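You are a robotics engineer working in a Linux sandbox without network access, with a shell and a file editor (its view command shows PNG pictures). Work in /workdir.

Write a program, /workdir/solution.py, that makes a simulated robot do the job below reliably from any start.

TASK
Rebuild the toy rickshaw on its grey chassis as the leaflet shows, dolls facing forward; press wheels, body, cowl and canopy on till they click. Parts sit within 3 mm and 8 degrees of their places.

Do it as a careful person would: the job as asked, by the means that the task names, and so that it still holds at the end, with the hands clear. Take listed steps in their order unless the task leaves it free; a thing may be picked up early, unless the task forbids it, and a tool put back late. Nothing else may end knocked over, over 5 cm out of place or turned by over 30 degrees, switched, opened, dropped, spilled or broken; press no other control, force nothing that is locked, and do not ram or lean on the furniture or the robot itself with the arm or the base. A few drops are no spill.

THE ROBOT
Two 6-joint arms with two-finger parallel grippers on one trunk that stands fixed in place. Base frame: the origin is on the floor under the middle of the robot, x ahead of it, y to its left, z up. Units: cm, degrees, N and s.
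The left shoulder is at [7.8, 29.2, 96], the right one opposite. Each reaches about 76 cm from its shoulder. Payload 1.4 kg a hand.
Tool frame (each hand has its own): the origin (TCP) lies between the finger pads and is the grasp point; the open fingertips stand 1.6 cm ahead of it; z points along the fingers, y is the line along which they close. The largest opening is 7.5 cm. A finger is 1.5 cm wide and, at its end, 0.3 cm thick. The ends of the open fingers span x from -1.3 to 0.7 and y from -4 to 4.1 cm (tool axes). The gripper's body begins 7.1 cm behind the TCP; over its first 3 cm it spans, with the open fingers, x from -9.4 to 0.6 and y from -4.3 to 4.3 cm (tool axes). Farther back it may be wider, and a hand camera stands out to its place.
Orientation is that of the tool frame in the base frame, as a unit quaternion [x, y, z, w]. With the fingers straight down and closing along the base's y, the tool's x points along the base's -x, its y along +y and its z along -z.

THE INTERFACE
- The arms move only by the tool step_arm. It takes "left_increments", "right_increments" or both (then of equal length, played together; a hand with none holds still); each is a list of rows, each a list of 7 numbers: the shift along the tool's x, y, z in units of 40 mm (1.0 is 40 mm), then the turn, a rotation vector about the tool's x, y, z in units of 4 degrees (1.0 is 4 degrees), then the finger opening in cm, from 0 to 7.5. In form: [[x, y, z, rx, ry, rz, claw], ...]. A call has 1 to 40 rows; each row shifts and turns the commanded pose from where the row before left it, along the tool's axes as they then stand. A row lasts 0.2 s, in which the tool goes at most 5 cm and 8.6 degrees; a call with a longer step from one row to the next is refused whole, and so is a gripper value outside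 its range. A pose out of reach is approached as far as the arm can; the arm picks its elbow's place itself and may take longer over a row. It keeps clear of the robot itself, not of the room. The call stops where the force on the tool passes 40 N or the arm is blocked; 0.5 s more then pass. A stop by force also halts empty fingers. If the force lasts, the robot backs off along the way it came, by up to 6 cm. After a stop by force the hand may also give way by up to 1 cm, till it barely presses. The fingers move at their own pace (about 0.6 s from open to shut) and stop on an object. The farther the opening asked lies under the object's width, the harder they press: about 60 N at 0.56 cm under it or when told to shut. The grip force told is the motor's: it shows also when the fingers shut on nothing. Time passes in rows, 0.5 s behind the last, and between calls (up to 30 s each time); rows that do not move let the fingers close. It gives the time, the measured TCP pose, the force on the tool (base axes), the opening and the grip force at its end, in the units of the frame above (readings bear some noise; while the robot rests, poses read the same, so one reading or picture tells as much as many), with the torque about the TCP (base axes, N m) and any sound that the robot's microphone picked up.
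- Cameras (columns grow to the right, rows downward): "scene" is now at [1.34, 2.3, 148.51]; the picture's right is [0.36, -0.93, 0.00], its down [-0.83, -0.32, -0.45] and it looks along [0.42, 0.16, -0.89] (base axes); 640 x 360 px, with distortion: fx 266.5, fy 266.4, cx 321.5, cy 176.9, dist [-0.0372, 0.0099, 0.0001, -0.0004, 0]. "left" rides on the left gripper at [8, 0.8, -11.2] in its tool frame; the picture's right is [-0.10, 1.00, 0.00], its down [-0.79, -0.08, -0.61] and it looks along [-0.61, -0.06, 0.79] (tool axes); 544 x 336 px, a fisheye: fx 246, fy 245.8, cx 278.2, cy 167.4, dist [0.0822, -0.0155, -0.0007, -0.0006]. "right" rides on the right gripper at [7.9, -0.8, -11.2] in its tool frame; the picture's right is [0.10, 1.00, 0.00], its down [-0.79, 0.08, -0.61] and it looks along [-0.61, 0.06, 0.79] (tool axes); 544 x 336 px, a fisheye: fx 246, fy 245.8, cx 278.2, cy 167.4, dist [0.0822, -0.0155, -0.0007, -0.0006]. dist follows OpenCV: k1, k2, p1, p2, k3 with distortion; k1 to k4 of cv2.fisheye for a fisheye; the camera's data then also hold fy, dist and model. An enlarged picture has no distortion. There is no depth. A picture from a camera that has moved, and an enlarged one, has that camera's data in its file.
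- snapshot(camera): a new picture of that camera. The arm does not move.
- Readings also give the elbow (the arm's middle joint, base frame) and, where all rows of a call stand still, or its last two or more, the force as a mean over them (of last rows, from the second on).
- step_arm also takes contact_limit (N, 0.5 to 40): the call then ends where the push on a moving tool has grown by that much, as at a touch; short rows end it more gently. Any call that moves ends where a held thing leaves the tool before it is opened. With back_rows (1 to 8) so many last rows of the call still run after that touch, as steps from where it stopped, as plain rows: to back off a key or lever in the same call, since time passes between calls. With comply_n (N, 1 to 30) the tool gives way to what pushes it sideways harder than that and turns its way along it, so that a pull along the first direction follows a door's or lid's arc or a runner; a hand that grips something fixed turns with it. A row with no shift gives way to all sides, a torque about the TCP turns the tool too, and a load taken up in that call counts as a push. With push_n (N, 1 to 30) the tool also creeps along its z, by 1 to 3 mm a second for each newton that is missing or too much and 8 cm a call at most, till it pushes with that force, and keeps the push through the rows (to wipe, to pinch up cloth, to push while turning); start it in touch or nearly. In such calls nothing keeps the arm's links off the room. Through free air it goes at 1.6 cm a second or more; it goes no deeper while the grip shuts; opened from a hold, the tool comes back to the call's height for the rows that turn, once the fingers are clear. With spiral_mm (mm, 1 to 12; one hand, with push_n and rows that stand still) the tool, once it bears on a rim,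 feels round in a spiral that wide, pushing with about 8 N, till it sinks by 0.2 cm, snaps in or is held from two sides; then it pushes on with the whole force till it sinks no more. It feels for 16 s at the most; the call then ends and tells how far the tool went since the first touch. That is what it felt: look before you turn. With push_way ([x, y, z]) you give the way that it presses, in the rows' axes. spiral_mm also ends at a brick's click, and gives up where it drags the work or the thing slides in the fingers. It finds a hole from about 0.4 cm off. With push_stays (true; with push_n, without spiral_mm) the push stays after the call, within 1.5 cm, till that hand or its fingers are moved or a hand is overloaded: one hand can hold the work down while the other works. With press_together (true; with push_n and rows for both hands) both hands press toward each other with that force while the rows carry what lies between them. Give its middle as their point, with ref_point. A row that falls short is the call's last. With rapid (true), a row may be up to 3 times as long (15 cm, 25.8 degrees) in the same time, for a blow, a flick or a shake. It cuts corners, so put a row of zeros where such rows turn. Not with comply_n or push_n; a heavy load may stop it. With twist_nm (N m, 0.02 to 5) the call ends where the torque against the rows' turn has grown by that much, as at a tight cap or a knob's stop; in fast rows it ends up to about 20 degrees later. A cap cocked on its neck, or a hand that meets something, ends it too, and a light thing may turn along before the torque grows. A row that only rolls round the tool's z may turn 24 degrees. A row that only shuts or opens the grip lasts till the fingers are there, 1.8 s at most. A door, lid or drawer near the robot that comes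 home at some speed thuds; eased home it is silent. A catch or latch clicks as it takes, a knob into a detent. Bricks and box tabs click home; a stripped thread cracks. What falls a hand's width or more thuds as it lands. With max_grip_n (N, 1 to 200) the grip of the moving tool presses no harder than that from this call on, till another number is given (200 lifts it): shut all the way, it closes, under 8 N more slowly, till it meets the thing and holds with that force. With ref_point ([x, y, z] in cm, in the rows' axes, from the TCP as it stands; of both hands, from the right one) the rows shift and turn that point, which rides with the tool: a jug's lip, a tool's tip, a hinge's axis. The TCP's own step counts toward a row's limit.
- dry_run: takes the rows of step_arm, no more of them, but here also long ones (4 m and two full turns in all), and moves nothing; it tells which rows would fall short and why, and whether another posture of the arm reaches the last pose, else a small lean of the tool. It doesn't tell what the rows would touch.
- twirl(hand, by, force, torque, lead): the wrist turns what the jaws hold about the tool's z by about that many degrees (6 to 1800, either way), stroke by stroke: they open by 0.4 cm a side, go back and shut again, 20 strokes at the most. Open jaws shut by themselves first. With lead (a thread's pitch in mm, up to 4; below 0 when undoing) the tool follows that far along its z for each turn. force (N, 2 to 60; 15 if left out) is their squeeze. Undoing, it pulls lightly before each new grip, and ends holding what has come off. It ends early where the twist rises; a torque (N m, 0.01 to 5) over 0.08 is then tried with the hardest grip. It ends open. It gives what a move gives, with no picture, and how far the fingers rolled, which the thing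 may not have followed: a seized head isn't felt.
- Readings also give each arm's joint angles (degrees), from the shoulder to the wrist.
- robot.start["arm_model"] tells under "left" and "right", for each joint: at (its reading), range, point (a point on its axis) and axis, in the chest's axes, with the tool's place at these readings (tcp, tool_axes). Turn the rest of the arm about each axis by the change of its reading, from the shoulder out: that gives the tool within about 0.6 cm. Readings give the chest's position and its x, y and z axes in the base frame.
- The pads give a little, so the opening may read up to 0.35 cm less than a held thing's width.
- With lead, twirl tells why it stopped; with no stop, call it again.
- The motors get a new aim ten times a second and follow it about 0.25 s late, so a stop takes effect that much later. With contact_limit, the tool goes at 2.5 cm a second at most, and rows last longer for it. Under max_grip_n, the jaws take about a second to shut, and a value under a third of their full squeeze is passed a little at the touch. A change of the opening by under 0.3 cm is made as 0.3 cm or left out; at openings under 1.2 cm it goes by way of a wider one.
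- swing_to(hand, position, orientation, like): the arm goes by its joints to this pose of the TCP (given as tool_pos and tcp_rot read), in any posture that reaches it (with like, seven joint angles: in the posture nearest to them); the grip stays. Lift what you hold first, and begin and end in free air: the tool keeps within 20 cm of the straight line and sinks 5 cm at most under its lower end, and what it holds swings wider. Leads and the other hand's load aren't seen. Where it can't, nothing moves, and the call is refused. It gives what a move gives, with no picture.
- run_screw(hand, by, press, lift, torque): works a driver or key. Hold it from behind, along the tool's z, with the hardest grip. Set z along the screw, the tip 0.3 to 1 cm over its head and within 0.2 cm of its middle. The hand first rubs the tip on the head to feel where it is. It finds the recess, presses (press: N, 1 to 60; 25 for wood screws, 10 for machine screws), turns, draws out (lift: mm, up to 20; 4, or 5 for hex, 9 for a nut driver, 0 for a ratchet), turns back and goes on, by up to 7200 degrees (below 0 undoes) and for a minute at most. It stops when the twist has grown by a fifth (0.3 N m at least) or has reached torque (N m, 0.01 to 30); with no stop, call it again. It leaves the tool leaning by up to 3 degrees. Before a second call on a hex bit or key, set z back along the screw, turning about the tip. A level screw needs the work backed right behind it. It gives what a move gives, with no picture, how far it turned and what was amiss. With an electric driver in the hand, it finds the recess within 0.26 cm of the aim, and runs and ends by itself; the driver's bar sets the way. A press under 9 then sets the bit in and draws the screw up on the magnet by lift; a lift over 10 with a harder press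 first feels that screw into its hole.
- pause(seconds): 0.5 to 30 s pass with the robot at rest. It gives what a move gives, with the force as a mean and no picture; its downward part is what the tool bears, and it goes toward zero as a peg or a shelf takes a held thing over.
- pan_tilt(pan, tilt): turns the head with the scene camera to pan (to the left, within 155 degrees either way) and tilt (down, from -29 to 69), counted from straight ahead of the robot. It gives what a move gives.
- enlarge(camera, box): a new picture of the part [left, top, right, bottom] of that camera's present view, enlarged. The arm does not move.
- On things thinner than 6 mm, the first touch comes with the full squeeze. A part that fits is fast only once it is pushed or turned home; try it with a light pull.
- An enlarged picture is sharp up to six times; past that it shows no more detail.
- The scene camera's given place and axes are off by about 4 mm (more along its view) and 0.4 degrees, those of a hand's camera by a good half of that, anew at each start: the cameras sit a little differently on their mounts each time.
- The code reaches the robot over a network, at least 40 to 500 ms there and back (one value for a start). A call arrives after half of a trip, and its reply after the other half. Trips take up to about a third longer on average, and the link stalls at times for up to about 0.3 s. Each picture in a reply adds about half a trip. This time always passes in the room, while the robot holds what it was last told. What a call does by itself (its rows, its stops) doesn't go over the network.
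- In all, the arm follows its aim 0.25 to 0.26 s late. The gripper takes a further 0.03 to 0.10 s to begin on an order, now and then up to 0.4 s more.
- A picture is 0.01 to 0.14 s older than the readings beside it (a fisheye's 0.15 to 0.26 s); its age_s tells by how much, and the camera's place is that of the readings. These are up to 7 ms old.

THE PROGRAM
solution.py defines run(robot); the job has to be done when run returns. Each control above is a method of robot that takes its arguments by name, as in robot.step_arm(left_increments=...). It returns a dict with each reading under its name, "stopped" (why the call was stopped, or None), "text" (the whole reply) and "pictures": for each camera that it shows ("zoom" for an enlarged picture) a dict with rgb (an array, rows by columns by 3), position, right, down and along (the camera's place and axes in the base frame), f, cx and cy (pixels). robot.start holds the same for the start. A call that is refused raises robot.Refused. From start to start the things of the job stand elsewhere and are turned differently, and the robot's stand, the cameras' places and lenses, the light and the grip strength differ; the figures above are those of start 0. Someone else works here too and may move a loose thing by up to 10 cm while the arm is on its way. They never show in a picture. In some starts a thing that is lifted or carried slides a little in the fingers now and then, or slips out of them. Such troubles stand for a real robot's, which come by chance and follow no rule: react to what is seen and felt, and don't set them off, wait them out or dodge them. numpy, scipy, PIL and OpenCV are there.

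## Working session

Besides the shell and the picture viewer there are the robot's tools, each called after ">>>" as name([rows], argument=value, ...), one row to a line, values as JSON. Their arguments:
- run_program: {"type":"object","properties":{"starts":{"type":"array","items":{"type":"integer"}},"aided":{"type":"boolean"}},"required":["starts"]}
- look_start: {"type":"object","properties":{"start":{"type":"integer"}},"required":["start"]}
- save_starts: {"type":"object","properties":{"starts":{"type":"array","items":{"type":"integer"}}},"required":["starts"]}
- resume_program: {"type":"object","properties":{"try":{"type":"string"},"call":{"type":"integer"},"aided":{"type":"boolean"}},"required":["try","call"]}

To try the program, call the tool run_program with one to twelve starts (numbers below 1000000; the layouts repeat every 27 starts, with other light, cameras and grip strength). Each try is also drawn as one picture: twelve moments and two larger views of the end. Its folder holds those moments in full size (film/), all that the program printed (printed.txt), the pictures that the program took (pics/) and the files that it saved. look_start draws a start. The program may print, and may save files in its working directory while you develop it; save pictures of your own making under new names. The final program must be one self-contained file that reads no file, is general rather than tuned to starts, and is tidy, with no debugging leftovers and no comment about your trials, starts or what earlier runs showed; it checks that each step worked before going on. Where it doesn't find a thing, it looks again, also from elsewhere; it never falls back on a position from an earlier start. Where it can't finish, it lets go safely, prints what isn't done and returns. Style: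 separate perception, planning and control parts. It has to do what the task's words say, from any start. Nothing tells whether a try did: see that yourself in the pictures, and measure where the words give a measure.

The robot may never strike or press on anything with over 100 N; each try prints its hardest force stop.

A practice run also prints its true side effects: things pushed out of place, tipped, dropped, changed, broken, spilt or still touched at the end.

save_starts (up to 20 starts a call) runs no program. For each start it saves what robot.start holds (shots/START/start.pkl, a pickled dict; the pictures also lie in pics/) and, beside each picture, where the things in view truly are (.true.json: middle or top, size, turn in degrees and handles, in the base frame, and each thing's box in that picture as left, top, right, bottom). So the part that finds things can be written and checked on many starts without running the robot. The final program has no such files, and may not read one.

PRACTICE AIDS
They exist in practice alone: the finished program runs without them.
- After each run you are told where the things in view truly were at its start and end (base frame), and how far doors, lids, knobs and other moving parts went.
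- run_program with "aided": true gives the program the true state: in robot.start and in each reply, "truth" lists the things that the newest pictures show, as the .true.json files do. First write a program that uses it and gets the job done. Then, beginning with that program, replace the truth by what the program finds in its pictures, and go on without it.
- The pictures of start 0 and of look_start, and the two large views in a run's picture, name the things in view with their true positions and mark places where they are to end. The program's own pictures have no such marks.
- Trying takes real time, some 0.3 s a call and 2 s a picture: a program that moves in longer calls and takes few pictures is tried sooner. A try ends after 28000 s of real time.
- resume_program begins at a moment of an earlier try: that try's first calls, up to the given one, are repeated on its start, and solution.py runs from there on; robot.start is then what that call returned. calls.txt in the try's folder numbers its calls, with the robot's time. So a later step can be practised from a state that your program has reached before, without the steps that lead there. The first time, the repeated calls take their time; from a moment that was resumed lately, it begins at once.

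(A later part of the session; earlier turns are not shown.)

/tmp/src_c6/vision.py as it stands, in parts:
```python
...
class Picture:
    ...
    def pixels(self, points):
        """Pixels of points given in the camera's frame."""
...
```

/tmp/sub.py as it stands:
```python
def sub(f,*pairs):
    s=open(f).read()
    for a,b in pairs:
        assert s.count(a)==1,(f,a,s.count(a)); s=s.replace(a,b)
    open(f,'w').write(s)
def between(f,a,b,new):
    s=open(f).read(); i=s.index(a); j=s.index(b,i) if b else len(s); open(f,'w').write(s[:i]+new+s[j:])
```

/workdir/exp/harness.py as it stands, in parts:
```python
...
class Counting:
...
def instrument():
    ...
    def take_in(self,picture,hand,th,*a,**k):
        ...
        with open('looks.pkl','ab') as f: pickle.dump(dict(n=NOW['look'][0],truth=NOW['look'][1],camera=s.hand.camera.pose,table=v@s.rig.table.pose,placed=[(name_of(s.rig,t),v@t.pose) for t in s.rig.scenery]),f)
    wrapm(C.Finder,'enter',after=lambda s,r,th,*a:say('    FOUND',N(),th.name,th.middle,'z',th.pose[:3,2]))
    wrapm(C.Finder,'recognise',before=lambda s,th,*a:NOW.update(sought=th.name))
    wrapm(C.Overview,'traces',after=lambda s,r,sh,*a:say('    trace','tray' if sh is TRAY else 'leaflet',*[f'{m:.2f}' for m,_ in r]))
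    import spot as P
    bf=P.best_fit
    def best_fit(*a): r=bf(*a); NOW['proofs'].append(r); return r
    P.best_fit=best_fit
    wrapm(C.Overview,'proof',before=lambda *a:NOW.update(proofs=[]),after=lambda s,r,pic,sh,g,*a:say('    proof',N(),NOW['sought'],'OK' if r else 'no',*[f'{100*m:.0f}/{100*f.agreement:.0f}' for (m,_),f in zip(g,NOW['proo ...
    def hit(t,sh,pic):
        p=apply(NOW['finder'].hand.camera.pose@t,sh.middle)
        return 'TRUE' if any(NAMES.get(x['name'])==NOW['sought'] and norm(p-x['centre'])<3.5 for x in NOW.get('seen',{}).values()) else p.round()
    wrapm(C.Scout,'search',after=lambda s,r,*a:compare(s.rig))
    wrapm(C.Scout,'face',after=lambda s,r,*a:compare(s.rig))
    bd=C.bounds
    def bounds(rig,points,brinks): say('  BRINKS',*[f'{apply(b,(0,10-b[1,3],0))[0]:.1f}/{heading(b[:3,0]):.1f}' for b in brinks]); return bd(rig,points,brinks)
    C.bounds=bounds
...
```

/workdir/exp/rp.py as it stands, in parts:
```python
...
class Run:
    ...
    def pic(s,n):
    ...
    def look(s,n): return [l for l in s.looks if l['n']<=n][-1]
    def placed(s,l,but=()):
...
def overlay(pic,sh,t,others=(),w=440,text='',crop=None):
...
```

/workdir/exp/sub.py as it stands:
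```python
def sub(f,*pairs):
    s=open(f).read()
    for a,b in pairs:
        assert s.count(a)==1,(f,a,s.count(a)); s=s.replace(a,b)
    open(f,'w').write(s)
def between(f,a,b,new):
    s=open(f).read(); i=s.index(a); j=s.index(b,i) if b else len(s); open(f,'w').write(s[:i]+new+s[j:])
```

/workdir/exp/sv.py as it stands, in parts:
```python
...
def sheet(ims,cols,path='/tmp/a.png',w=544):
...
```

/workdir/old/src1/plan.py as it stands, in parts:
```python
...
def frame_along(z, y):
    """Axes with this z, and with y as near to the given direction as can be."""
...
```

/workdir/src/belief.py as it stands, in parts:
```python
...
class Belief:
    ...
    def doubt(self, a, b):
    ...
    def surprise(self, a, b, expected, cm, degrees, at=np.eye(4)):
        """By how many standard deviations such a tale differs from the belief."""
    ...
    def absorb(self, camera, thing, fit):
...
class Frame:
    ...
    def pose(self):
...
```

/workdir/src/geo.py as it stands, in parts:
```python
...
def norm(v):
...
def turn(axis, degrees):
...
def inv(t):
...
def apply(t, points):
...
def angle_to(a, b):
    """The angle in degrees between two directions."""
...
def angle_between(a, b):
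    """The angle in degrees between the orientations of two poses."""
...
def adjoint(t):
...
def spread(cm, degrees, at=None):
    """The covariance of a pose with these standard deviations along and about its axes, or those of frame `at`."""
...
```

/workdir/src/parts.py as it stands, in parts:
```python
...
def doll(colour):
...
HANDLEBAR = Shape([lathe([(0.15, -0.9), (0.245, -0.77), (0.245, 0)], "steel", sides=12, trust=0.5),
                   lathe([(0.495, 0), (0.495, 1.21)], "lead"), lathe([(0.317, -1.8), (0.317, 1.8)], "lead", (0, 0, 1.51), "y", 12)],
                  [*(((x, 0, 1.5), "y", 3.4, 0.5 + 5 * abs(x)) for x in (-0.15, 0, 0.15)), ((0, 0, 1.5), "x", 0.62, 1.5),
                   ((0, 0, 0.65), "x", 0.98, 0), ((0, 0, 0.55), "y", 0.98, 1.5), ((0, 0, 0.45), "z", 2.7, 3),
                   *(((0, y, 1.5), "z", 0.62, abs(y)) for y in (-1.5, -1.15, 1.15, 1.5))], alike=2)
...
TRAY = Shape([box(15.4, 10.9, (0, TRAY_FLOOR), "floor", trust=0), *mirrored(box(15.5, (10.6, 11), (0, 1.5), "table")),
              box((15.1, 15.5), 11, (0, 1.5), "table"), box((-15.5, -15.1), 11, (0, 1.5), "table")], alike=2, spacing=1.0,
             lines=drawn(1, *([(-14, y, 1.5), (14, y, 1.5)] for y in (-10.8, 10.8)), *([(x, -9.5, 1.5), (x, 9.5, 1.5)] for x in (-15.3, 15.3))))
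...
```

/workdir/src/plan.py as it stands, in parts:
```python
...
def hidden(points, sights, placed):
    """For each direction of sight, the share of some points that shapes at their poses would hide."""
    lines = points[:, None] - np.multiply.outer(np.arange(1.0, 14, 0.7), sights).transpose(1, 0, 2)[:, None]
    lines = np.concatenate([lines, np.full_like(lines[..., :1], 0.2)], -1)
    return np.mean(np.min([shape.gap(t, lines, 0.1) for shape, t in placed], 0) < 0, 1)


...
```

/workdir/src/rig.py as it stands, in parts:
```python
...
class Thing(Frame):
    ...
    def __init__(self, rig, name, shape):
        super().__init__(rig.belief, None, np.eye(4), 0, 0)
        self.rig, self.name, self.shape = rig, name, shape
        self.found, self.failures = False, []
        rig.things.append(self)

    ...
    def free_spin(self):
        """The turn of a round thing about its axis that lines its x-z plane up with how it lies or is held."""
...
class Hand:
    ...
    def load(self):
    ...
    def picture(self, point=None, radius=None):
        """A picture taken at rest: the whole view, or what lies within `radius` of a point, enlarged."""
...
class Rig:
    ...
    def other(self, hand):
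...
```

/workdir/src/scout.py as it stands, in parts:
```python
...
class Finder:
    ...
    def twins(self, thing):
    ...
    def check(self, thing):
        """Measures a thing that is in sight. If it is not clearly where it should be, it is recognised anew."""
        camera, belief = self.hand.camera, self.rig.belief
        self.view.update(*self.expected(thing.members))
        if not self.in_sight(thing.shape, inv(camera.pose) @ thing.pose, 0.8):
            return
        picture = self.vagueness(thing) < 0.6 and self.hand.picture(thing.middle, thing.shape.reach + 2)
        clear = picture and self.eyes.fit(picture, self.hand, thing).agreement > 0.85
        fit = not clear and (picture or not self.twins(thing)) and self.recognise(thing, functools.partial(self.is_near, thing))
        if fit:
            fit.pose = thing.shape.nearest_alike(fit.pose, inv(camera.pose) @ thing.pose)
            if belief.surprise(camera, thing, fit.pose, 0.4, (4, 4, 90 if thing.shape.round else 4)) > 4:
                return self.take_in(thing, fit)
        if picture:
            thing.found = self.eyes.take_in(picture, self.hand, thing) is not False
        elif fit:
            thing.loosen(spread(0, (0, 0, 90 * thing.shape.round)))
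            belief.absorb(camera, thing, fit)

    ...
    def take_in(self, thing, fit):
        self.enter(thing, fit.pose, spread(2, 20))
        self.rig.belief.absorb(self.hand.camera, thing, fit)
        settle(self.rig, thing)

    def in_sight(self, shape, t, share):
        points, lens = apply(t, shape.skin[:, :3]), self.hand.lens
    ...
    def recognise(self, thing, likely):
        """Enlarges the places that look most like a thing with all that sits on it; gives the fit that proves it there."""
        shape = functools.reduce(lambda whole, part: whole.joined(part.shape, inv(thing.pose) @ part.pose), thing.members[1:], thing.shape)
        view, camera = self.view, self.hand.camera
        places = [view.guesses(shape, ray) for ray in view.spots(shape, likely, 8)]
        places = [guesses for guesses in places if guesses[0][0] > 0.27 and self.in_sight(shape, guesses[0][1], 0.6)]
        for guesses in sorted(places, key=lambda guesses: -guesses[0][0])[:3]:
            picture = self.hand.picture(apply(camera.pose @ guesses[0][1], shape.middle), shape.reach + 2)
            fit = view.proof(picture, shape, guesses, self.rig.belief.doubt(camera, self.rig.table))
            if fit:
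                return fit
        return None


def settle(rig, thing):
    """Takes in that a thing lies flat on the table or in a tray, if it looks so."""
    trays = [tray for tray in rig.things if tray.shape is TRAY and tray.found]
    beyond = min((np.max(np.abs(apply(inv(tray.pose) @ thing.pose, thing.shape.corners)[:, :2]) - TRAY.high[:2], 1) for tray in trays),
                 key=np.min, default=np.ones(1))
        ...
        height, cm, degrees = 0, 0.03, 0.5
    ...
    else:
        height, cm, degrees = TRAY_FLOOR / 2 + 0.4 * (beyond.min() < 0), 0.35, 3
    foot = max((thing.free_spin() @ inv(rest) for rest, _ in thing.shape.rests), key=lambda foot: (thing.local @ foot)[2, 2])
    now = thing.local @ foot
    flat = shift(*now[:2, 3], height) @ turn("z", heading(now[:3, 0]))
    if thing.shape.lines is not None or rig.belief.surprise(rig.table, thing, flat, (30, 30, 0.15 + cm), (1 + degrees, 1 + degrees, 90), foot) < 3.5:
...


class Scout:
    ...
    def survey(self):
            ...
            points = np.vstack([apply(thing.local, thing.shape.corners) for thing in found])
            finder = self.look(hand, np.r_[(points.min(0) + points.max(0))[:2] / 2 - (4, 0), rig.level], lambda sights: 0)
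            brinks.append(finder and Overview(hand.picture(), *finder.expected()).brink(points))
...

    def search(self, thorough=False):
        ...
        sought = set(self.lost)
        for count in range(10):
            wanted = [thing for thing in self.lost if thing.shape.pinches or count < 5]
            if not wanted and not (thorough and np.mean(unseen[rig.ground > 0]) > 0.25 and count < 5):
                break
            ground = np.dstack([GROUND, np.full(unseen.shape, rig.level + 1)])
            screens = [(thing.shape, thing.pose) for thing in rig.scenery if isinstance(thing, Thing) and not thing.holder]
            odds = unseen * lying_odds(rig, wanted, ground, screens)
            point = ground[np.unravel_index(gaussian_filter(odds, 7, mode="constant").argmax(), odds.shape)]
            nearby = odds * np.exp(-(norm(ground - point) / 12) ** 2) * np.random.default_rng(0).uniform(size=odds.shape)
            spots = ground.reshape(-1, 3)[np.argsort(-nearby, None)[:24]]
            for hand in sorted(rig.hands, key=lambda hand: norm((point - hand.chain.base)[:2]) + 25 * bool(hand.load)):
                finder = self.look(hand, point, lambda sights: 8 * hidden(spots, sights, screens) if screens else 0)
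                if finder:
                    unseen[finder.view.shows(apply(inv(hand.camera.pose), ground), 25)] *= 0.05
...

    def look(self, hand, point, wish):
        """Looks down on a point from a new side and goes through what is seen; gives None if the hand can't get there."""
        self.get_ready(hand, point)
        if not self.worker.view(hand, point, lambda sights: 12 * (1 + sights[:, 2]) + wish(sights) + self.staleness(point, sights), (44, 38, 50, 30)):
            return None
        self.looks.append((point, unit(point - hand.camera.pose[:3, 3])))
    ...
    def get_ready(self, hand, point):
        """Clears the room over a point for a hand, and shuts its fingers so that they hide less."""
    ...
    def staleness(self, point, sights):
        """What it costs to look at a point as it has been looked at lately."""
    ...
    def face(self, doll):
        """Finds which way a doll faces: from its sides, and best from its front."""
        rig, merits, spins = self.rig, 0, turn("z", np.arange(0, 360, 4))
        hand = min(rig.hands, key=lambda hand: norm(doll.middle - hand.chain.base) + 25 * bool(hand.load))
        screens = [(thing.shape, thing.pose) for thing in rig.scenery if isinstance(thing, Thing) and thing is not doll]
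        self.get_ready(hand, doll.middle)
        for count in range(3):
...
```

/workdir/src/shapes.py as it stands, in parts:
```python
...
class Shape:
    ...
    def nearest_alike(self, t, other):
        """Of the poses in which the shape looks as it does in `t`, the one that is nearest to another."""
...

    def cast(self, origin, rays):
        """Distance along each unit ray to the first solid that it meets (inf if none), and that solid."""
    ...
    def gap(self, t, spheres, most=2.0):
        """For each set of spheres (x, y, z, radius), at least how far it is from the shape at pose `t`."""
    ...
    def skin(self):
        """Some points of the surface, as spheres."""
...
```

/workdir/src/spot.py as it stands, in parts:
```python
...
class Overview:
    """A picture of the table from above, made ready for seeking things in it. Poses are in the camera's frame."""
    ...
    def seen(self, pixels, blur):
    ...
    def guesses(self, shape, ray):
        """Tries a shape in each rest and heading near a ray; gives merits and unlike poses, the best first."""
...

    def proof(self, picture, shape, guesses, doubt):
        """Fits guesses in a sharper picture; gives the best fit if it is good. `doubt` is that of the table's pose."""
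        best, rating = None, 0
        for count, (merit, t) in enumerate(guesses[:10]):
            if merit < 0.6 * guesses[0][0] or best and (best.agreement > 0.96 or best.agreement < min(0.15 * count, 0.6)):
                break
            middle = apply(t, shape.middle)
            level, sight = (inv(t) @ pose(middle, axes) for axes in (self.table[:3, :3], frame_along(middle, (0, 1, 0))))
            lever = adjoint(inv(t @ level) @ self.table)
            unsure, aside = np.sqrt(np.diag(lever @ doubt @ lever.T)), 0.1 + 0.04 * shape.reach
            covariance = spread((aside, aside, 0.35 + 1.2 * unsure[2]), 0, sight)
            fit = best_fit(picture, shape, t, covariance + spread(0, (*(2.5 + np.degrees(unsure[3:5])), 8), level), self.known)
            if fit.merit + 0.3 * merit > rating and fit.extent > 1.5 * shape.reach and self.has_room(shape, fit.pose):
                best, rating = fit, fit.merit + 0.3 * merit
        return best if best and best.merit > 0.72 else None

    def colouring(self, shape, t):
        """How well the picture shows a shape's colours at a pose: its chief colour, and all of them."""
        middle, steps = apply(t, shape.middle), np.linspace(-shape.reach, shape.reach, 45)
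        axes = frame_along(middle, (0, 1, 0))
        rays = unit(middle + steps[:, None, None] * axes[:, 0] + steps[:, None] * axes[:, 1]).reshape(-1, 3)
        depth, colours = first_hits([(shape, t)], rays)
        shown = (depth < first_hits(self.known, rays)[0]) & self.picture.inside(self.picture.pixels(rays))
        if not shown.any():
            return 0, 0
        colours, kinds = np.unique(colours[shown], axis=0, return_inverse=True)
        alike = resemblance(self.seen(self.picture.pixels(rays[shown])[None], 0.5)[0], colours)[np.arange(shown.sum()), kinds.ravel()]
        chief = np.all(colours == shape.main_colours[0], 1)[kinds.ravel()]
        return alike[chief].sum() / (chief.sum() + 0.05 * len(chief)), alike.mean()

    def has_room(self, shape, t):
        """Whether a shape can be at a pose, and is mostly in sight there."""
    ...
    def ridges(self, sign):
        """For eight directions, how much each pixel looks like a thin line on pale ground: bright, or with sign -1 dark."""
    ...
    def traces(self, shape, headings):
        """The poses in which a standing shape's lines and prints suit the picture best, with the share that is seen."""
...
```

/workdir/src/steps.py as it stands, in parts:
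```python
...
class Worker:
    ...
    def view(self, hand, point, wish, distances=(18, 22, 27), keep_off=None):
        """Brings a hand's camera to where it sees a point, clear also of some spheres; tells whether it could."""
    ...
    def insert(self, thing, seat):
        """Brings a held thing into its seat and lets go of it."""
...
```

```bash
cd /workdir; cat > /tmp/t5.py <<'E'
import pickle,glob,numpy as np
rows=[r for f in glob.glob('/tmp/ev_*.pkl') for r in pickle.load(open(f,'rb'))]
q=lambda a:' '.join(f'{x:.2f}' for x in np.percentile(a,[0,10,50,90,100])) if len(a) else '-'
for name in sorted({r[2] for r in rows}):
    F=[f for r in rows if r[2]==name for f in r[3] if f['room'] and f['ext']>1.5]
    T=[max((f for f in r[3] if f['ok']),key=lambda f:f['merit']) for r in rows if r[2]==name and any(f['ok'] for f in r[3])]
    W=[f for f in F if not f['ok'] and f['merit']>0.6 and not f['near']]; N=[f for f in F if not f['ok'] and f['merit']>0.6 and f['near']]
    print(f'{name:10} true {len(T):3} merit',q([f['merit'] for f in T]),'| chief',q([f['col'][0] for f in T]),'| all',q([f['col'][1] for f in T]))
    for k,X in(('false',W),('askew',N)):
        if X: print(f'{"":9} {k} {len(X):3} merit',q([f['merit'] for f in X]),'| chief',q([f['col'][0] for f in X]),'| all',q([f['col'][1] for f in X]))
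E
python /tmp/t5.py
```

```text
bench      true  37 merit 0.71 0.96 0.99 1.00 1.00 | chief 0.54 0.60 0.76 0.83 0.85 | all 0.57 0.63 0.80 0.87 0.89
          askew  12 merit 0.61 0.62 0.71 0.82 0.84 | chief 0.52 0.52 0.59 0.67 0.78 | all 0.54 0.55 0.62 0.71 0.82
body       true  28 merit 0.39 0.81 0.85 0.90 0.97 | chief 0.43 0.48 0.67 0.75 0.76 | all 0.45 0.51 0.70 0.78 0.80
canopy     true  35 merit 0.47 0.69 0.85 0.96 0.99 | chief 0.33 0.49 0.58 0.67 0.74 | all 0.34 0.50 0.61 0.70 0.78
          askew  23 merit 0.60 0.63 0.76 0.94 0.96 | chief 0.43 0.48 0.60 0.68 0.70 | all 0.45 0.50 0.63 0.72 0.74
chassis    true  43 merit 0.42 0.78 0.89 0.92 0.94 | chief 0.77 0.84 0.88 0.90 0.92 | all 0.77 0.88 0.93 0.94 0.95
          askew 103 merit 0.60 0.62 0.68 0.90 0.94 | chief 0.77 0.83 0.88 0.90 0.92 | all 0.77 0.84 0.88 0.93 0.95
cowl       true  44 merit 0.16 0.84 0.92 0.95 0.99 | chief 0.36 0.58 0.69 0.77 0.81 | all 0.28 0.57 0.73 0.82 0.84
          askew  39 merit 0.60 0.62 0.72 0.77 0.82 | chief 0.39 0.52 0.63 0.77 0.80 | all 0.37 0.44 0.61 0.80 0.83
driver     true  51 merit 0.75 0.87 0.91 0.95 0.99 | chief 0.15 0.40 0.51 0.59 0.67 | all 0.52 0.54 0.61 0.66 0.70
          false 121 merit 0.60 0.74 0.82 0.88 0.92 | chief 0.00 0.00 0.01 0.01 0.03 | all 0.22 0.26 0.33 0.45 0.51
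          askew  16 merit 0.60 0.62 0.64 0.70 0.73 | chief 0.02 0.28 0.51 0.54 0.55 | all 0.27 0.27 0.43 0.58 0.59
handlebar  true  30 merit 0.30 0.48 0.70 0.85 0.94 | chief 0.55 0.57 0.74 0.80 0.85 | all 0.57 0.62 0.79 0.84 0.90
          false   4 merit 0.60 0.61 0.66 0.84 0.90 | chief 0.23 0.30 0.47 0.56 0.59 | all 0.26 0.33 0.49 0.57 0.60
          askew  11 merit 0.60 0.61 0.62 0.76 0.76 | chief 0.50 0.50 0.68 0.72 0.83 | all 0.53 0.53 0.71 0.75 0.87
passenger  true  34 merit 0.85 0.88 0.91 0.94 0.97 | chief 0.34 0.50 0.64 0.69 0.71 | all 0.57 0.61 0.65 0.69 0.72
          false 150 merit 0.61 0.76 0.82 0.89 0.94 | chief 0.00 0.02 0.03 0.05 0.17 | all 0.22 0.30 0.39 0.51 0.58
          askew  15 merit 0.64 0.68 0.72 0.77 0.80 | chief 0.35 0.56 0.61 0.63 0.63 | all 0.37 0.53 0.57 0.61 0.63
seat       true  47 merit 0.87 0.93 0.99 1.00 1.00 | chief 0.57 0.63 0.68 0.72 0.79 | all 0.59 0.66 0.72 0.76 0.83
          false   4 merit 0.61 0.62 0.67 0.74 0.75 | chief 0.28 0.31 0.39 0.39 0.40 | all 0.29 0.33 0.41 0.41 0.41
          askew  49 merit 0.61 0.61 0.74 0.88 0.96 | chief 0.50 0.60 0.66 0.71 0.75 | all 0.53 0.63 0.70 0.75 0.79
suitcase   true  47 merit 0.72 0.90 0.97 0.99 0.99 | chief 0.48 0.55 0.72 0.78 0.83 | all 0.47 0.56 0.73 0.80 0.85
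          askew  44 merit 0.61 0.63 0.75 0.85 0.91 | chief 0.47 0.57 0.72 0.83 0.84 | all 0.46 0.59 0.74 0.86 0.88
wheel      true 136 merit 0.81 0.89 0.98 1.00 1.00 | chief 0.56 0.63 0.73 0.79 0.81 | all 0.66 0.74 0.83 0.86 0.88
          askew  54 merit 0.60 0.65 0.78 0.84 0.89 | chief 0.50 0.54 0.58 0.62 0.65 | all 0.50 0.54 0.60 0.64 0.67
```

```bash
cd /workdir; cat > /tmp/t6.py <<'E'
import sys; sys.path.insert(0,'/workdir/exp')
from rp import *
rows=[r for f in sorted(glob.glob('/tmp/ev_*.pkl')) for r in pickle.load(open(f,'rb'))]
ims=[]; RR={}
for r,k,name,F in rows:
    if name!='handlebar': continue
    if not any(f['near'] or f['merit']>.6 for f in F): continue
    f=max(F,key=lambda f:f['merit']+.3*f['m']+.3*f['col'][1]); R=RR[r]=RR.get(r) or Run(r); l=R.look(k)
    if f['merit']<.75 or not f['ok']: ims.append(overlay(R.pic(k),HANDLEBAR,f['pose'],R.placed(l,['handlebar']),240,f"{r}:{k} {f['merit']:.2f} c{f['col'][0]:.2f} {'OK' if f['ok'] else ''}"))
print(len(ims)); sheet(ims[:24],6,w=240)
E
python /tmp/t6.py
```

```text
37
```

View /tmp/a.png

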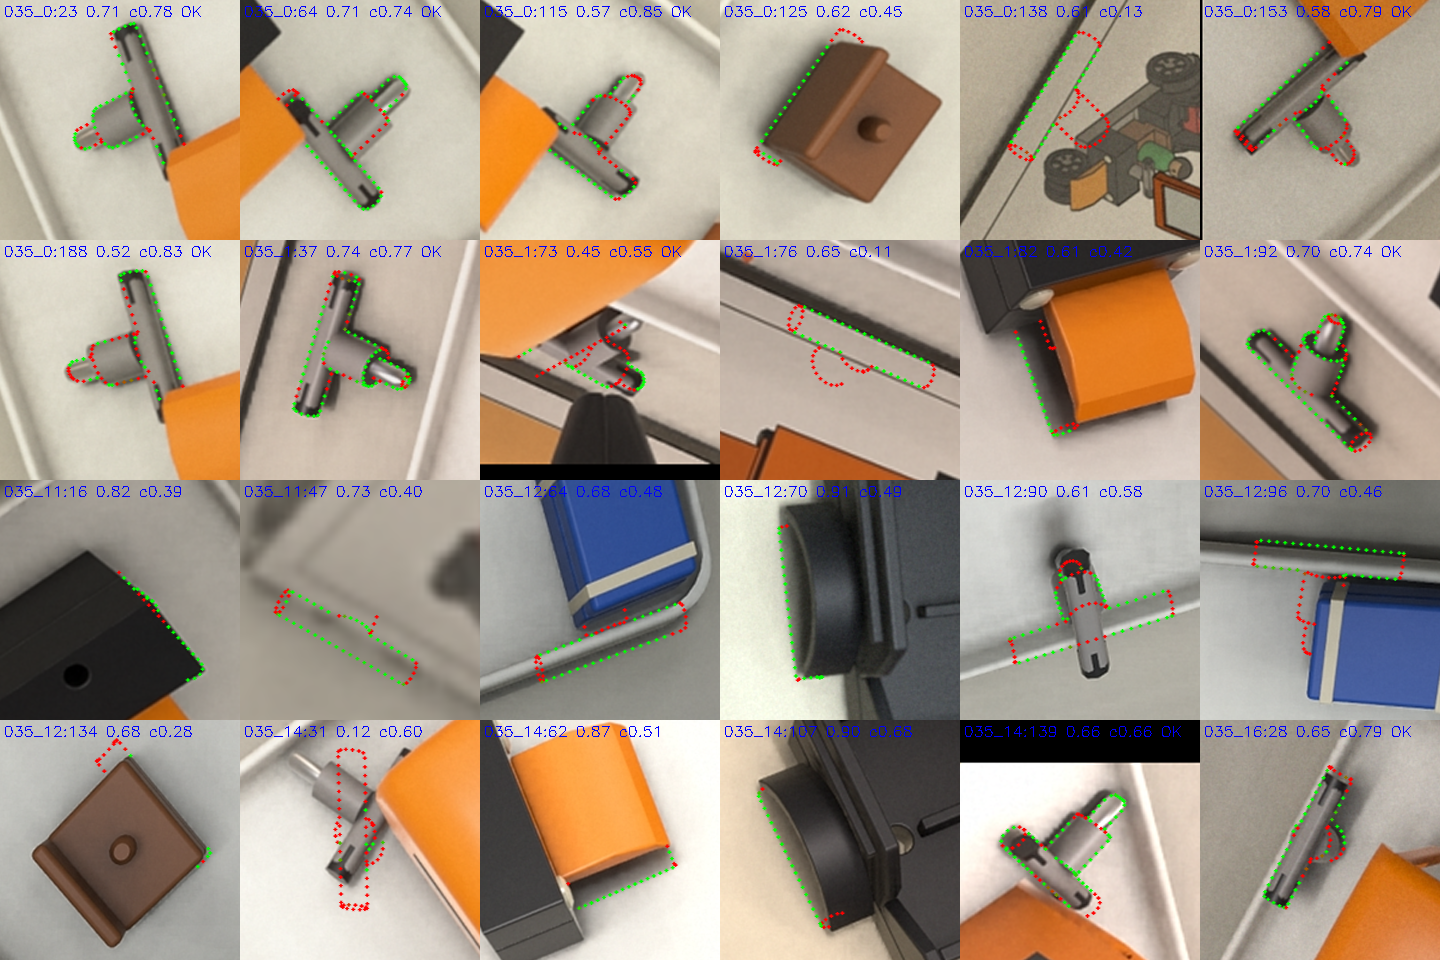

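```bash
cd /workdir; cat > /tmp/t7.py <<'E'
import pickle,glob,numpy as np,sys
sys.path.insert(0,'/workdir/src'); from job import *
rows=[r for f in sorted(glob.glob('/tmp/ev_*.pkl')) for r in pickle.load(open(f,'rb'))]
rate=lambda f:f['merit']+.3*f['m']+.3*f['col'][1]
out={True:[],False:[]}
for r,k,name,F in rows:
    F=[f for f in F if f['room'] and f['ext']>1.5]
    if name=='handlebar' and F:
        f=max(F,key=rate)
        if f['ok'] or f['merit']>.45: out[f['ok']].append((round(100*f['merit']),round(100*f['m']),round(100*f['col'][0]),'n'*f['near']))
for k,v in out.items(): print(k,*[f'{a}/{b}/{c}{d}' for a,b,c,d in sorted(v)])
for name in [*PARTS,'wheel']:
    sh=PARTS.get(name,WHEEL); L=[]
    for r,k,n,F in rows:
        F=[f for f in F if f['room'] and f['ext']>1.5 and f['col'][0]>.28]
        if n!=name or not F: continue
        f=max(F,key=rate)
        if f['merit']<.72: L.append(('miss' if f['ok'] else '',0)); continue
        riv=[rate(g) for g in F if (angle_to(g['pose'][:3,2],f['pose'][:3,2]) if sh.round else angle_between(sh.nearest_alike(g['pose'],f['pose']),f['pose']))>35]
        L.append(('ok' if f['ok'] else 'BAD',rate(f)-max(riv,default=0)))
    print(name,'ok',sum(a=='ok' for a,_ in L),'miss',sum(a=='miss' for a,_ in L),'lead of ok',np.sort([b for a,b in L if a=='ok'])[:12].round(2),'BAD',np.sort([b for a,b in L if a=='BAD']).round(2))
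E
python /tmp/t7.py
```

```text
Traceback (most recent call last):
  File "/tmp/t7.py", line 10, in <module>
    if f['ok'] or f['merit']>.45: out[f['ok']].append((round(100*f['merit']),round(100*f['m']),round(100*f['col'][0]),'n'*f['near']))
                                                                                                                      ~~~^~~~~~~~~~
TypeError: can't multiply sequence by non-int of type 'numpy.bool'
```

```bash
cd /workdir; sed -i "s/'n'\*f\['near'\]/'n'*int(f['near'])/" /tmp/t7.py; python /tmp/t7.py
```

```text
True 45/47/55n 52/63/83n 57/59/85n 57/64/77n 58/64/79n 65/68/79n 66/58/66n 70/50/74n 71/62/78n 71/67/74n 74/59/77n 77/63/72n 78/58/73n 80/49/65n 81/64/77n 83/63/67n 84/64/76n 85/60/77n 85/65/76n 86/57/80n 91/64/75n 94/77/74n
False 45/54/59 45/54/60 45/56/70 46/37/43 46/48/63 46/54/59 46/56/65 46/61/46 47/44/47 47/47/78 48/35/27 48/50/44 48/54/52 49/35/59 49/39/8 50/30/34 50/38/60 50/44/23 50/50/55n 51/37/30 51/43/49 51/50/22 51/51/60n 51/52/53 52/34/37 52/48/39 52/48/43 52/51/20 53/37/16 53/50/35 53/51/53 54/39/39 54/51/52 55/35/38 55/42/20 55/54/56 55/58/58 56/37/15 56/37/16 56/41/37 58/54/60 59/50/49 59/53/62 60/37/36 60/51/50n 60/55/59 61/44/23 61/56/58n 63/50/50n 66/52/56n 70/44/46 76/51/83n 90/34/48
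chassis ok 34 miss 0 lead of ok [0.   0.   0.   0.01 0.01 0.02 0.02 0.02 0.02 0.02 0.02 0.02] BAD [0.   0.   0.01 0.01 0.02 0.02 0.03]
body ok 27 miss 0 lead of ok [0.3  0.32 0.33 0.33 0.36 0.36 0.37 0.37 0.37 0.37 0.38 0.38] BAD []
cowl ok 42 miss 0 lead of ok [0.05 0.06 0.11 0.13 0.14 0.14 0.15 0.15 0.15 0.15 0.16 0.17] BAD []
seat ok 47 miss 0 lead of ok [0.06 0.08 0.09 0.11 0.13 0.13 0.14 0.15 0.18 0.18 0.18 0.18] BAD [1.34 1.37]
bench ok 36 miss 1 lead of ok [0.14 0.16 0.19 0.21 1.31 1.32 1.33 1.34 1.34 1.35 1.36 1.38] BAD []
handlebar ok 12 miss 10 lead of ok [0.18 0.21 0.22 0.24 0.26 0.27 0.28 0.32 0.33 0.35 0.47 0.56] BAD [0.1 0.4]
driver ok 46 miss 0 lead of ok [0.22 0.23 0.29 0.34 0.36 0.38 0.38 0.4  0.4  0.42 0.42 0.47] BAD []
passenger ok 34 miss 0 lead of ok [0.15 0.15 0.23 0.24 0.26 0.26 0.3  0.4  0.42 0.44 0.45 0.48] BAD []
canopy ok 26 miss 5 lead of ok [0.01 0.03 0.07 0.07 0.07 0.07 0.09 0.1  0.1  0.11 0.13 0.17] BAD [0.01 0.42 0.43]
suitcase ok 43 miss 0 lead of ok [0.05 0.06 0.06 0.08 0.1  0.11 0.11 0.11 0.11 0.12 0.15 0.15] BAD [0.01 0.03 0.07]
wheel ok 133 miss 0 lead of ok [0.06 0.11 0.11 0.11 0.12 0.13 0.13 0.13 0.14 0.15 0.15 0.16] BAD []
```

```bash
cd /workdir; cat > /tmp/t7.py <<'E'
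import pickle,glob,numpy as np,sys
sys.path.insert(0,'/workdir/src'); from job import *
np.set_printoptions(precision=2,suppress=True,linewidth=200)
rows=[r for f in sorted(glob.glob('/tmp/ev_*.pkl')) for r in pickle.load(open(f,'rb'))]
for name in [*PARTS,'wheel']:
    sh=PARTS.get(name,WHEEL); L=[]; bad=[]
    for r,k,n,F in rows:
        F=[f for f in F if f['room'] and f['ext']>1.5 and f['col'][0]>.28]
        if n!=name or not F: continue
        E=max(F,key=lambda f:f['merit'])['ext']
        rate=lambda f:(f['merit']-.5)*f['ext']/E+.3*f['m']+.3*f['col'][1]
        f=max(F,key=rate)
        if f['merit']+.5*(f['col'][0]+f['m'])<1.3 or f['merit']<.62: L.append(('miss' if f['ok'] else '',0)); continue
        riv=[rate(g) for g in F if (angle_to(g['pose'][:3,2],f['pose'][:3,2]) if sh.round else angle_between(sh.nearest_alike(g['pose'],f['pose']),f['pose']))>35]
        L.append(('ok' if f['ok'] else 'BAD',rate(f)-max(riv,default=0)))
        if not f['ok']: bad.append(f"{r}:{k}({L[-1][1]:.2f} {f['merit']:.2f} c{f['col'][0]:.2f} m{f['m']:.2f} e{f['ext']:.1f})")
    print(name,'ok',sum(a=='ok' for a,_ in L),'miss',sum(a=='miss' for a,_ in L),'lead of ok',np.sort([b for a,b in L if a=='ok'])[[0,1,2,4,6,9,12]].round(2),'BAD',*bad)
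E
python /tmp/t7.py
```

```text
chassis ok 37 miss 0 lead of ok [0.   0.01 0.02 0.03 0.03 0.04 0.05] BAD 035_0:131(0.02 0.94 c0.90 m0.88 e5.5) 035_14:59(0.00 0.90 c0.90 m0.85 e5.5) 035_14:121(0.01 0.89 c0.90 m0.82 e5.4) 035_14:146(0.03 0.92 c0.90 m0.81 e5.1)
body ok 24 miss 4 lead of ok [0.33 0.33 0.35 0.36 0.37 0.39 0.4 ] BAD
cowl ok 41 miss 1 lead of ok [0.09 0.11 0.15 0.16 0.17 0.19 0.2 ] BAD
seat ok 46 miss 0 lead of ok [0.03 0.03 0.05 0.09 0.13 0.16 0.23] BAD 035_12:39(0.84 0.96 c0.64 m0.59 e4.6) 035_14:149(0.87 0.95 c0.73 m0.63 e4.1) 035_16:152(0.00 0.87 c0.67 m0.55 e4.8)
bench ok 36 miss 1 lead of ok [0.09 0.11 0.19 0.81 0.83 0.85 0.89] BAD
handlebar ok 16 miss 6 lead of ok [0.2  0.22 0.23 0.24 0.27 0.29 0.34] BAD 035_6:59(0.38 0.90 c0.48 m0.34 e1.8) 035_6:252(0.04 0.76 c0.83 m0.51 e4.1)
driver ok 43 miss 3 lead of ok [0.19 0.24 0.29 0.37 0.4  0.46 0.5 ] BAD
passenger ok 33 miss 1 lead of ok [0.17 0.18 0.24 0.28 0.31 0.43 0.48] BAD
canopy ok 20 miss 12 lead of ok [0.02 0.03 0.03 0.07 0.07 0.11 0.16] BAD 035_14:75(0.46 0.96 c0.48 m0.38 e4.7) 035_14:75(0.45 0.96 c0.48 m0.39 e4.7)
suitcase ok 45 miss 0 lead of ok [0.1  0.12 0.16 0.19 0.2  0.21 0.23] BAD 035_12:40(0.07 0.75 c0.83 m0.48 e5.8)
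wheel ok 133 miss 0 lead of ok [0.   0.05 0.06 0.07 0.1  0.11 0.13] BAD
```

```bash
cd /workdir; python - <<'E'
exec(open('/tmp/sub.py').read())
between('src/spot.py','    def proof(self','    def colouring(self','''    def proof(self, picture, shape, guesses, doubt):
        """Fits guesses in a sharper picture. Gives the best fit, or None if none is good, and whether that is sure.
        `doubt` is that of the table's pose."""
        fits = []
        for count, (likeness, t) in enumerate(guesses[:10]):
            best = max((fit.agreement for fit, *_ in fits), default=None)
            if likeness < 0.6 * guesses[0][0] or best and (best < min(0.12 * count, 0.5) or best > 0.95 and likeness < 0.85 * guesses[0][0]):
                break
            middle = apply(t, shape.middle)
            level, sight = (inv(t) @ pose(middle, axes) for axes in (self.table[:3, :3], frame_along(middle, (0, 1, 0))))
            lever = adjoint(inv(t @ level) @ self.table)
            unsure, aside = np.sqrt(np.diag(lever @ doubt @ lever.T)), 0.1 + 0.04 * shape.reach
            covariance = spread((aside, aside, 0.35 + 1.2 * unsure[2]), 0, sight)
            fit = best_fit(picture, shape, t, covariance + spread(0, (*(2 + 4 / shape.reach + np.degrees(unsure[3:5])), 8), level), self.known)
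            chief, colours = self.colouring(shape, fit.pose)
            if chief > 0.28 and fit.extent > 2 * shape.reach and self.has_room(shape, fit.pose):
                fits.append((fit, likeness, chief, colours))
            elif not fits and count > 3:
                break
        if not fits:
            return None, False
        extent = max((fit for fit, *_ in fits), key=lambda fit: fit.merit).extent
        ratings = np.array([(fit.merit - 0.5) * fit.extent / extent + 0.3 * (likeness + colours) for fit, likeness, _, colours in fits])
        best, likeness, chief, _ = fits[ratings.argmax()]
        rivals = [shape.turn_between(fit.pose, best.pose) > 35 for fit, *_ in fits]
        good = best.merit > 0.72 or best.merit > 0.5 and best.merit + 0.5 * (chief + likeness) > 1.25
        return best if good else None, best.merit > 0.78 and np.all(ratings[rivals] < ratings.max() - 0.08)

''')
sub('src/shapes.py',('''    def cast(self''','''    def turn_between(self, t, other):
        """By how many degrees two poses differ, but for turns that change little to be seen."""
        return angle_to(t[:3, 2], other[:3, 2]) if self.round else angle_between(self.nearest_alike(t, other), other)

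    def cast(self'''))
sub('src/rig.py',("self.found, self.failures = False, []","self.found, self.sure, self.failures = False, True, []"))
sub('src/scout.py',
('''        clear = picture and self.eyes.fit(picture, self.hand, thing).agreement > 0.85
        fit = not clear and (picture or not self.twins(thing)) and self.recognise(thing, functools.partial(self.is_near, thing))
''','''        clear = thing.sure and picture and self.eyes.fit(picture, self.hand, thing).agreement > 0.85
        fit = not clear and (picture or not self.twins(thing)) and self.recognise(thing, functools.partial(self.is_near, thing))
'''),
('''            if belief.surprise(camera, thing, fit.pose, 0.4, (4, 4, 90 if thing.shape.round else 4)) > 4:
                return self.take_in(thing, fit)
''','''            if belief.surprise(camera, thing, fit.pose, 0.4, (4, 4, 90 if thing.shape.round else 4)) < 4:
                thing.sure |= fit.sure
            elif fit.sure or not thing.sure or fit.merit > 0.72 and self.eyes.fit(fit.picture, self.hand, thing).agreement < fit.agreement - 0.1:
                return self.take_in(thing, fit)
            else:
                fit = None
'''),
('''        self.rig.belief.absorb(self.hand.camera, thing, fit)
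        settle(self.rig, thing)
''','''        self.rig.belief.absorb(self.hand.camera, thing, fit)
        thing.sure = fit.sure
        settle(self.rig, thing)
'''),
('''            fit = view.proof(picture, shape, guesses, self.rig.belief.doubt(camera, self.rig.table))
            if fit:
                return fit
        return None
''','''            fits.append(view.proof(picture, shape, guesses, self.rig.belief.doubt(camera, self.rig.table)))
            if fits[-1] and fits[-1].merit > 0.78:
                break
        return max(filter(None, fits), key=lambda fit: fit.merit, default=None)
'''),
("        view, camera = self.view, self.hand.camera\n","        view, camera, fits = self.view, self.hand.camera, []\n"),
('''    foot = max((thing.free_spin() @ inv(rest) for rest, _ in thing.shape.rests), key=lambda foot: (thing.local @ foot)[2, 2])
    now = thing.local @ foot
''','''    foot, steadiness = max(((thing.free_spin() @ inv(rest), steadiness) for rest, steadiness in thing.shape.rests),
                           key=lambda entry: (thing.local @ entry[0])[2, 2])
    now, degrees = thing.local @ foot, max(degrees, 4 * (5 < steadiness < 10))
'''),
('''        for count in range(10):
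            wanted = [thing for thing in self.lost if thing.shape.pinches or count < 5]
            if not wanted and not (thorough and np.mean(unseen[rig.ground > 0]) > 0.25 and count < 5):
                break
''','''        for count in range(10):
            wanted = [thing for thing in self.lost if thing.shape.pinches or count < 5]
            if not wanted and not (thorough and np.mean(unseen[rig.ground > 0]) > 0.25 and count < 5):
                self.confirm()
                wanted = [thing for thing in self.lost if thing.shape.pinches]
                if not wanted:
                    break
'''),
('''            screens = [(thing.shape, thing.pose) for thing in rig.scenery if isinstance(thing, Thing) and not thing.holder]
            odds''','''            screens = self.screens()
            odds'''),
('''            for hand in sorted(rig.hands, key=lambda hand: norm((point - hand.chain.base)[:2]) + 25 * bool(hand.load)):
                finder = self.look(hand, point, lambda sights: 8 * hidden(spots, sights, screens) if screens else 0)
''','''            for hand in self.hands_for(point):
                finder = self.look(hand, point, lambda sights: 12 * (1 + sights[:, 2]) + 8 * hidden(spots, sights, screens))
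'''),
("rig.level], lambda sights: 0)","rig.level], lambda sights: 12 * (1 + sights[:, 2]))"),
('''    def look(self, hand, point, wish):
        """Looks down on a point from a new side and goes through what is seen; gives None if the hand can't get there."""
        self.get_ready(hand, point)
        if not self.worker.view(hand, point, lambda sights: 12 * (1 + sights[:, 2]) + wish(sights) + self.staleness(point, sights), (44, 38, 50, 30)):
''','''    def confirm(self):
        """Looks from near and from the side at the things that might lie otherwise than they seemed to."""
        for thing in [thing for thing in self.rig.things if thing.shape.pinches] * 2:
            if thing.found and not thing.sure:
                points, screens = apply(thing.pose, thing.shape.skin[::8, :3]), self.screens(thing)
                lengthwise = thing.pose[:3, np.argmax(thing.shape.high - thing.shape.low)]
                any(self.look(hand, thing.middle, lambda sights: 12 * (sights[:, 2] + 0.6) ** 2 + 2 * (sights @ lengthwise) ** 2
                              + 10 * hidden(points, sights, screens), thing.shape.reach + np.array([20, 25, 31]))
                    for hand in self.hands_for(thing.middle))
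        for thing in self.rig.things:
            thing.sure = True

    def screens(self, but=None):
        return [(thing.shape, thing.pose) for thing in self.rig.scenery if isinstance(thing, Thing) and not thing.holder and thing is not but]

    def hands_for(self, point):
        return sorted(self.rig.hands, key=lambda hand: norm((point - hand.chain.base)[:2]) + 25 * bool(hand.load))

    def look(self, hand, point, wish, distances=(44, 38, 50, 30)):
        """Looks at a point from a new side and goes through what is seen; gives None if the hand can't get there."""
        self.get_ready(hand, point)
        if not self.worker.view(hand, point, lambda sights: wish(sights) + self.staleness(point, sights), distances):
'''),
('''        rig, merits, spins = self.rig, 0, turn("z", np.arange(0, 360, 4))
        hand = min(rig.hands, key=lambda hand: norm(doll.middle - hand.chain.base) + 25 * bool(hand.load))
        screens = [(thing.shape, thing.pose) for thing in rig.scenery if isinstance(thing, Thing) and thing is not doll]
''','''        merits, spins, hand, screens = 0, turn("z", np.arange(0, 360, 4)), self.hands_for(doll.middle)[0], self.screens(doll)
'''))
sub('src/plan.py',("np.min([shape.gap(t, lines, 0.1) for shape, t in placed], 0) < 0, 1)","np.min([np.ones(lines.shape[:2]), *(shape.gap(t, lines, 0.1) for shape, t in placed)], 0) < 0, 1)"))
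sub('src/spot.py',('''Gives the best fit, or None if none is good, and whether that is sure.
        `doubt` is that of the table's pose."""''','''Gives the best fit, marked as `sure` or not, or None if none is good.
        `doubt` is that of the table's pose."""'''),("            return None, False\n","            return None\n"),
('''        good = best.merit > 0.72 or best.merit > 0.5 and best.merit + 0.5 * (chief + likeness) > 1.25
        return best if good else None, best.merit > 0.78 and np.all(ratings[rivals] < ratings.max() - 0.08)
''','''        best.sure = bool(best.merit > 0.78 and np.all(ratings[rivals] < ratings.max() - 0.08))
        return best if best.merit > 0.72 or best.merit > 0.5 and best.merit + 0.5 * (chief + likeness) > 1.25 else None
'''))
sub('exp/harness.py',("'OK' if r else 'no',*[f'{100*m","('OK' if r.sure else 'UNSURE') if r else 'no',*[f'{100*m"))
E
sed -i 's/proof.\*(no.\*TRUE|OK.\*\\\])/proof.*(no.*TRUE|OK.*\\]|UNSURE)/' exp/sl.sh; grep -o 'proof[^"]*' exp/sl.sh | head -1; grep -E "LOOK|trace tray" runs/035_start12/log.txt | sed -E 's/ +/ /g' | cut -c1-50 | tr '\n' ' '; python exp/m.py 3 420 035_12:4 035_12:22 035_12:35 035_12:47 035_12:144 035_12:159
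```

```text
proof.*(no.*TRUE|OK.*\]|UNSURE)
 LOOK 4 left [47. 29. 75.] cpu 1  trace tray 0.45 0.27 0.24 0.11  LOOK 22 left [39. 49. 75.19] cpu 20  trace tray 0.23 0.15 0.14 0.12  trace tray 0.25 0.18 0.18 0.09  LOOK 35 right [ 47. -29. 74.94] cpu 31  trace tray 0.26 0.18 0.17 0.14  trace tray 0.28 0.17 0.16 0.14  LOOK 47 left [57. 29. 74.66] cpu 48  trace tray 0.41 0.24 0.23 0.20  LOOK 57 right [ 34. -10. 74.69] cpu 55  trace tray 0.17 0.09 0.08 0.06  trace tray 0.17 0.09 0.09 0.08  LOOK 69 left [56. 51. 74.65] cpu 64  trace tray 0.38 0.21 0.20 0.20  LOOK 78 right [ 56. -47. 74.71] cpu 71  trace tray 0.10 0.09 0.05 0.03  trace tray 0.10 0.09 0.05 0.03  LOOK 83 right [ 52. -30. 74.73] cpu 77  trace tray 0.20 0.08 0.08 0.07  trace tray 0.20 0.09 0.08 0.06  LOOK 94 right [ 53. -30. 74.77] cpu 86  trace tray 0.22 0.21 0.19 0.04  trace tray 0.21 0.21 0.18 0.05  LOOK 103 left [55. 49. 74.71] cpu 96  trace tray 0.35 0.19 0.18 0.14  LOOK 113 left [46.31 9.57 73.77] cpu 103  trace tray 0.20 0.16 0.16 0.12  trace tray 0.21 0.18 0.15 0.14  LOOK 128 right [46.46 8.72 73.68] cpu 113  trace tray 0.30 0.25 0.24 0.21  LOOK 144 left [51. 34. 74.7] cpu 126  trace tray 0.55 0.34 0.27 0.21  LOOK 154 left [61. 54. 74.7] cpu 134  trace tray 0.43 0.29 0.27 0.23  LOOK 159 left [41. 23. 74.75] cpu 139  trace tray 0.31 0.18 0.17 0.13  LOOK 168 right [ 48. -27. 74.71] cpu 145  trace tray 0.33 0.20 0.16 0.11 
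```

View /tmp/a.png

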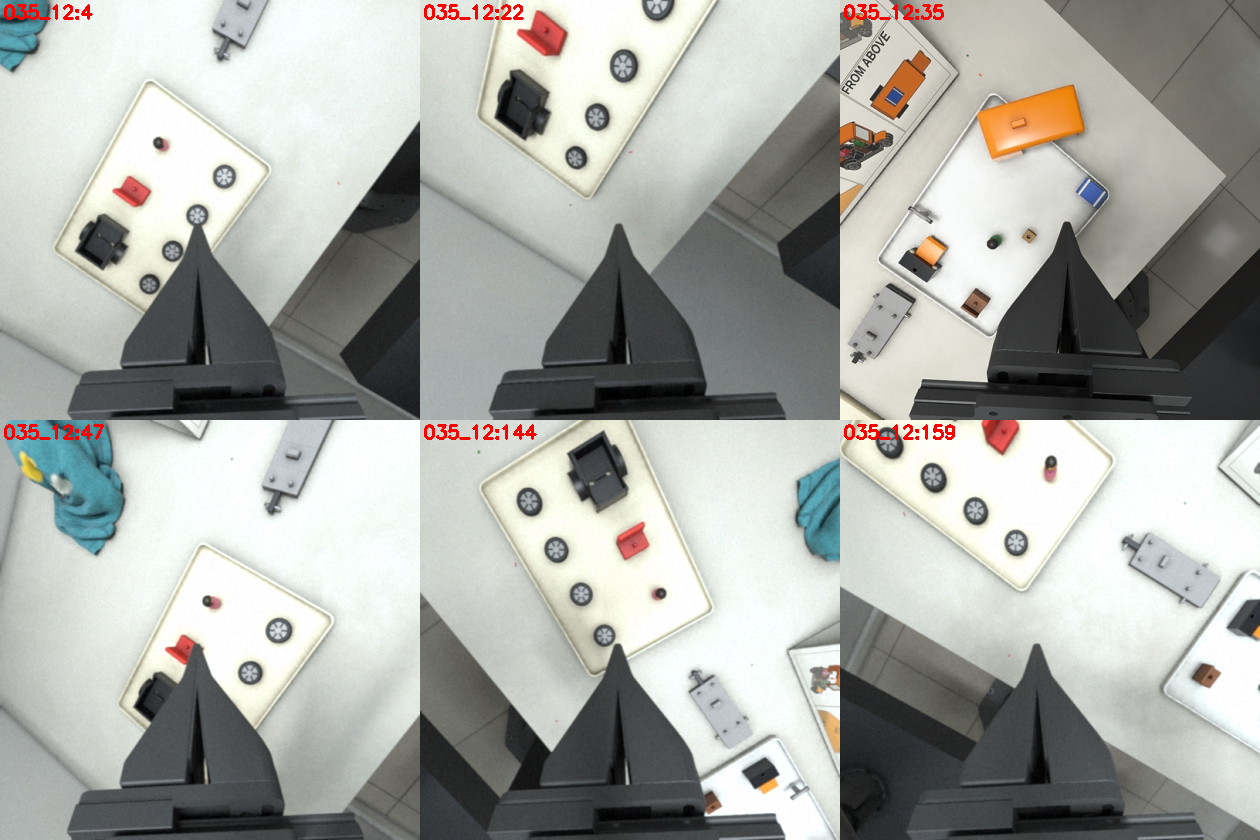

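```bash
cd /workdir; cat > /tmp/t8.py <<'E'
import sys; sys.path.insert(0,'/workdir/exp')
from rp import *
ims=[]
for a in sys.argv[1:]:
    r,n=a.split(':'); R=Run(r); l=R.look(int(n)); ov=Overview(R.pic(l['n']),l['table'],R.placed(l,['tray'])); T=ov.traces(TRAY,np.arange(0,180,5))
    im=ov.picture.rgb.copy(); g=np.dstack([np.uint8(255*ov.ridges(1).max(0))]*3)
    for u in ov.picture.pixels(apply(T[0][1],TRAY.lines[1])): cv2.circle(g,tuple(np.rint(u).astype(int).tolist()),1,(255,0,0),-1)
    cv2.putText(g,' '.join(f'{m:.2f}' for m,_ in T),(3,20),0,.7,(0,255,0),2); ims+=[im,g]
sheet(ims,2,w=640)
E
python /tmp/t8.py 035_12:35 035_12:94
```

```text
(no output)
```

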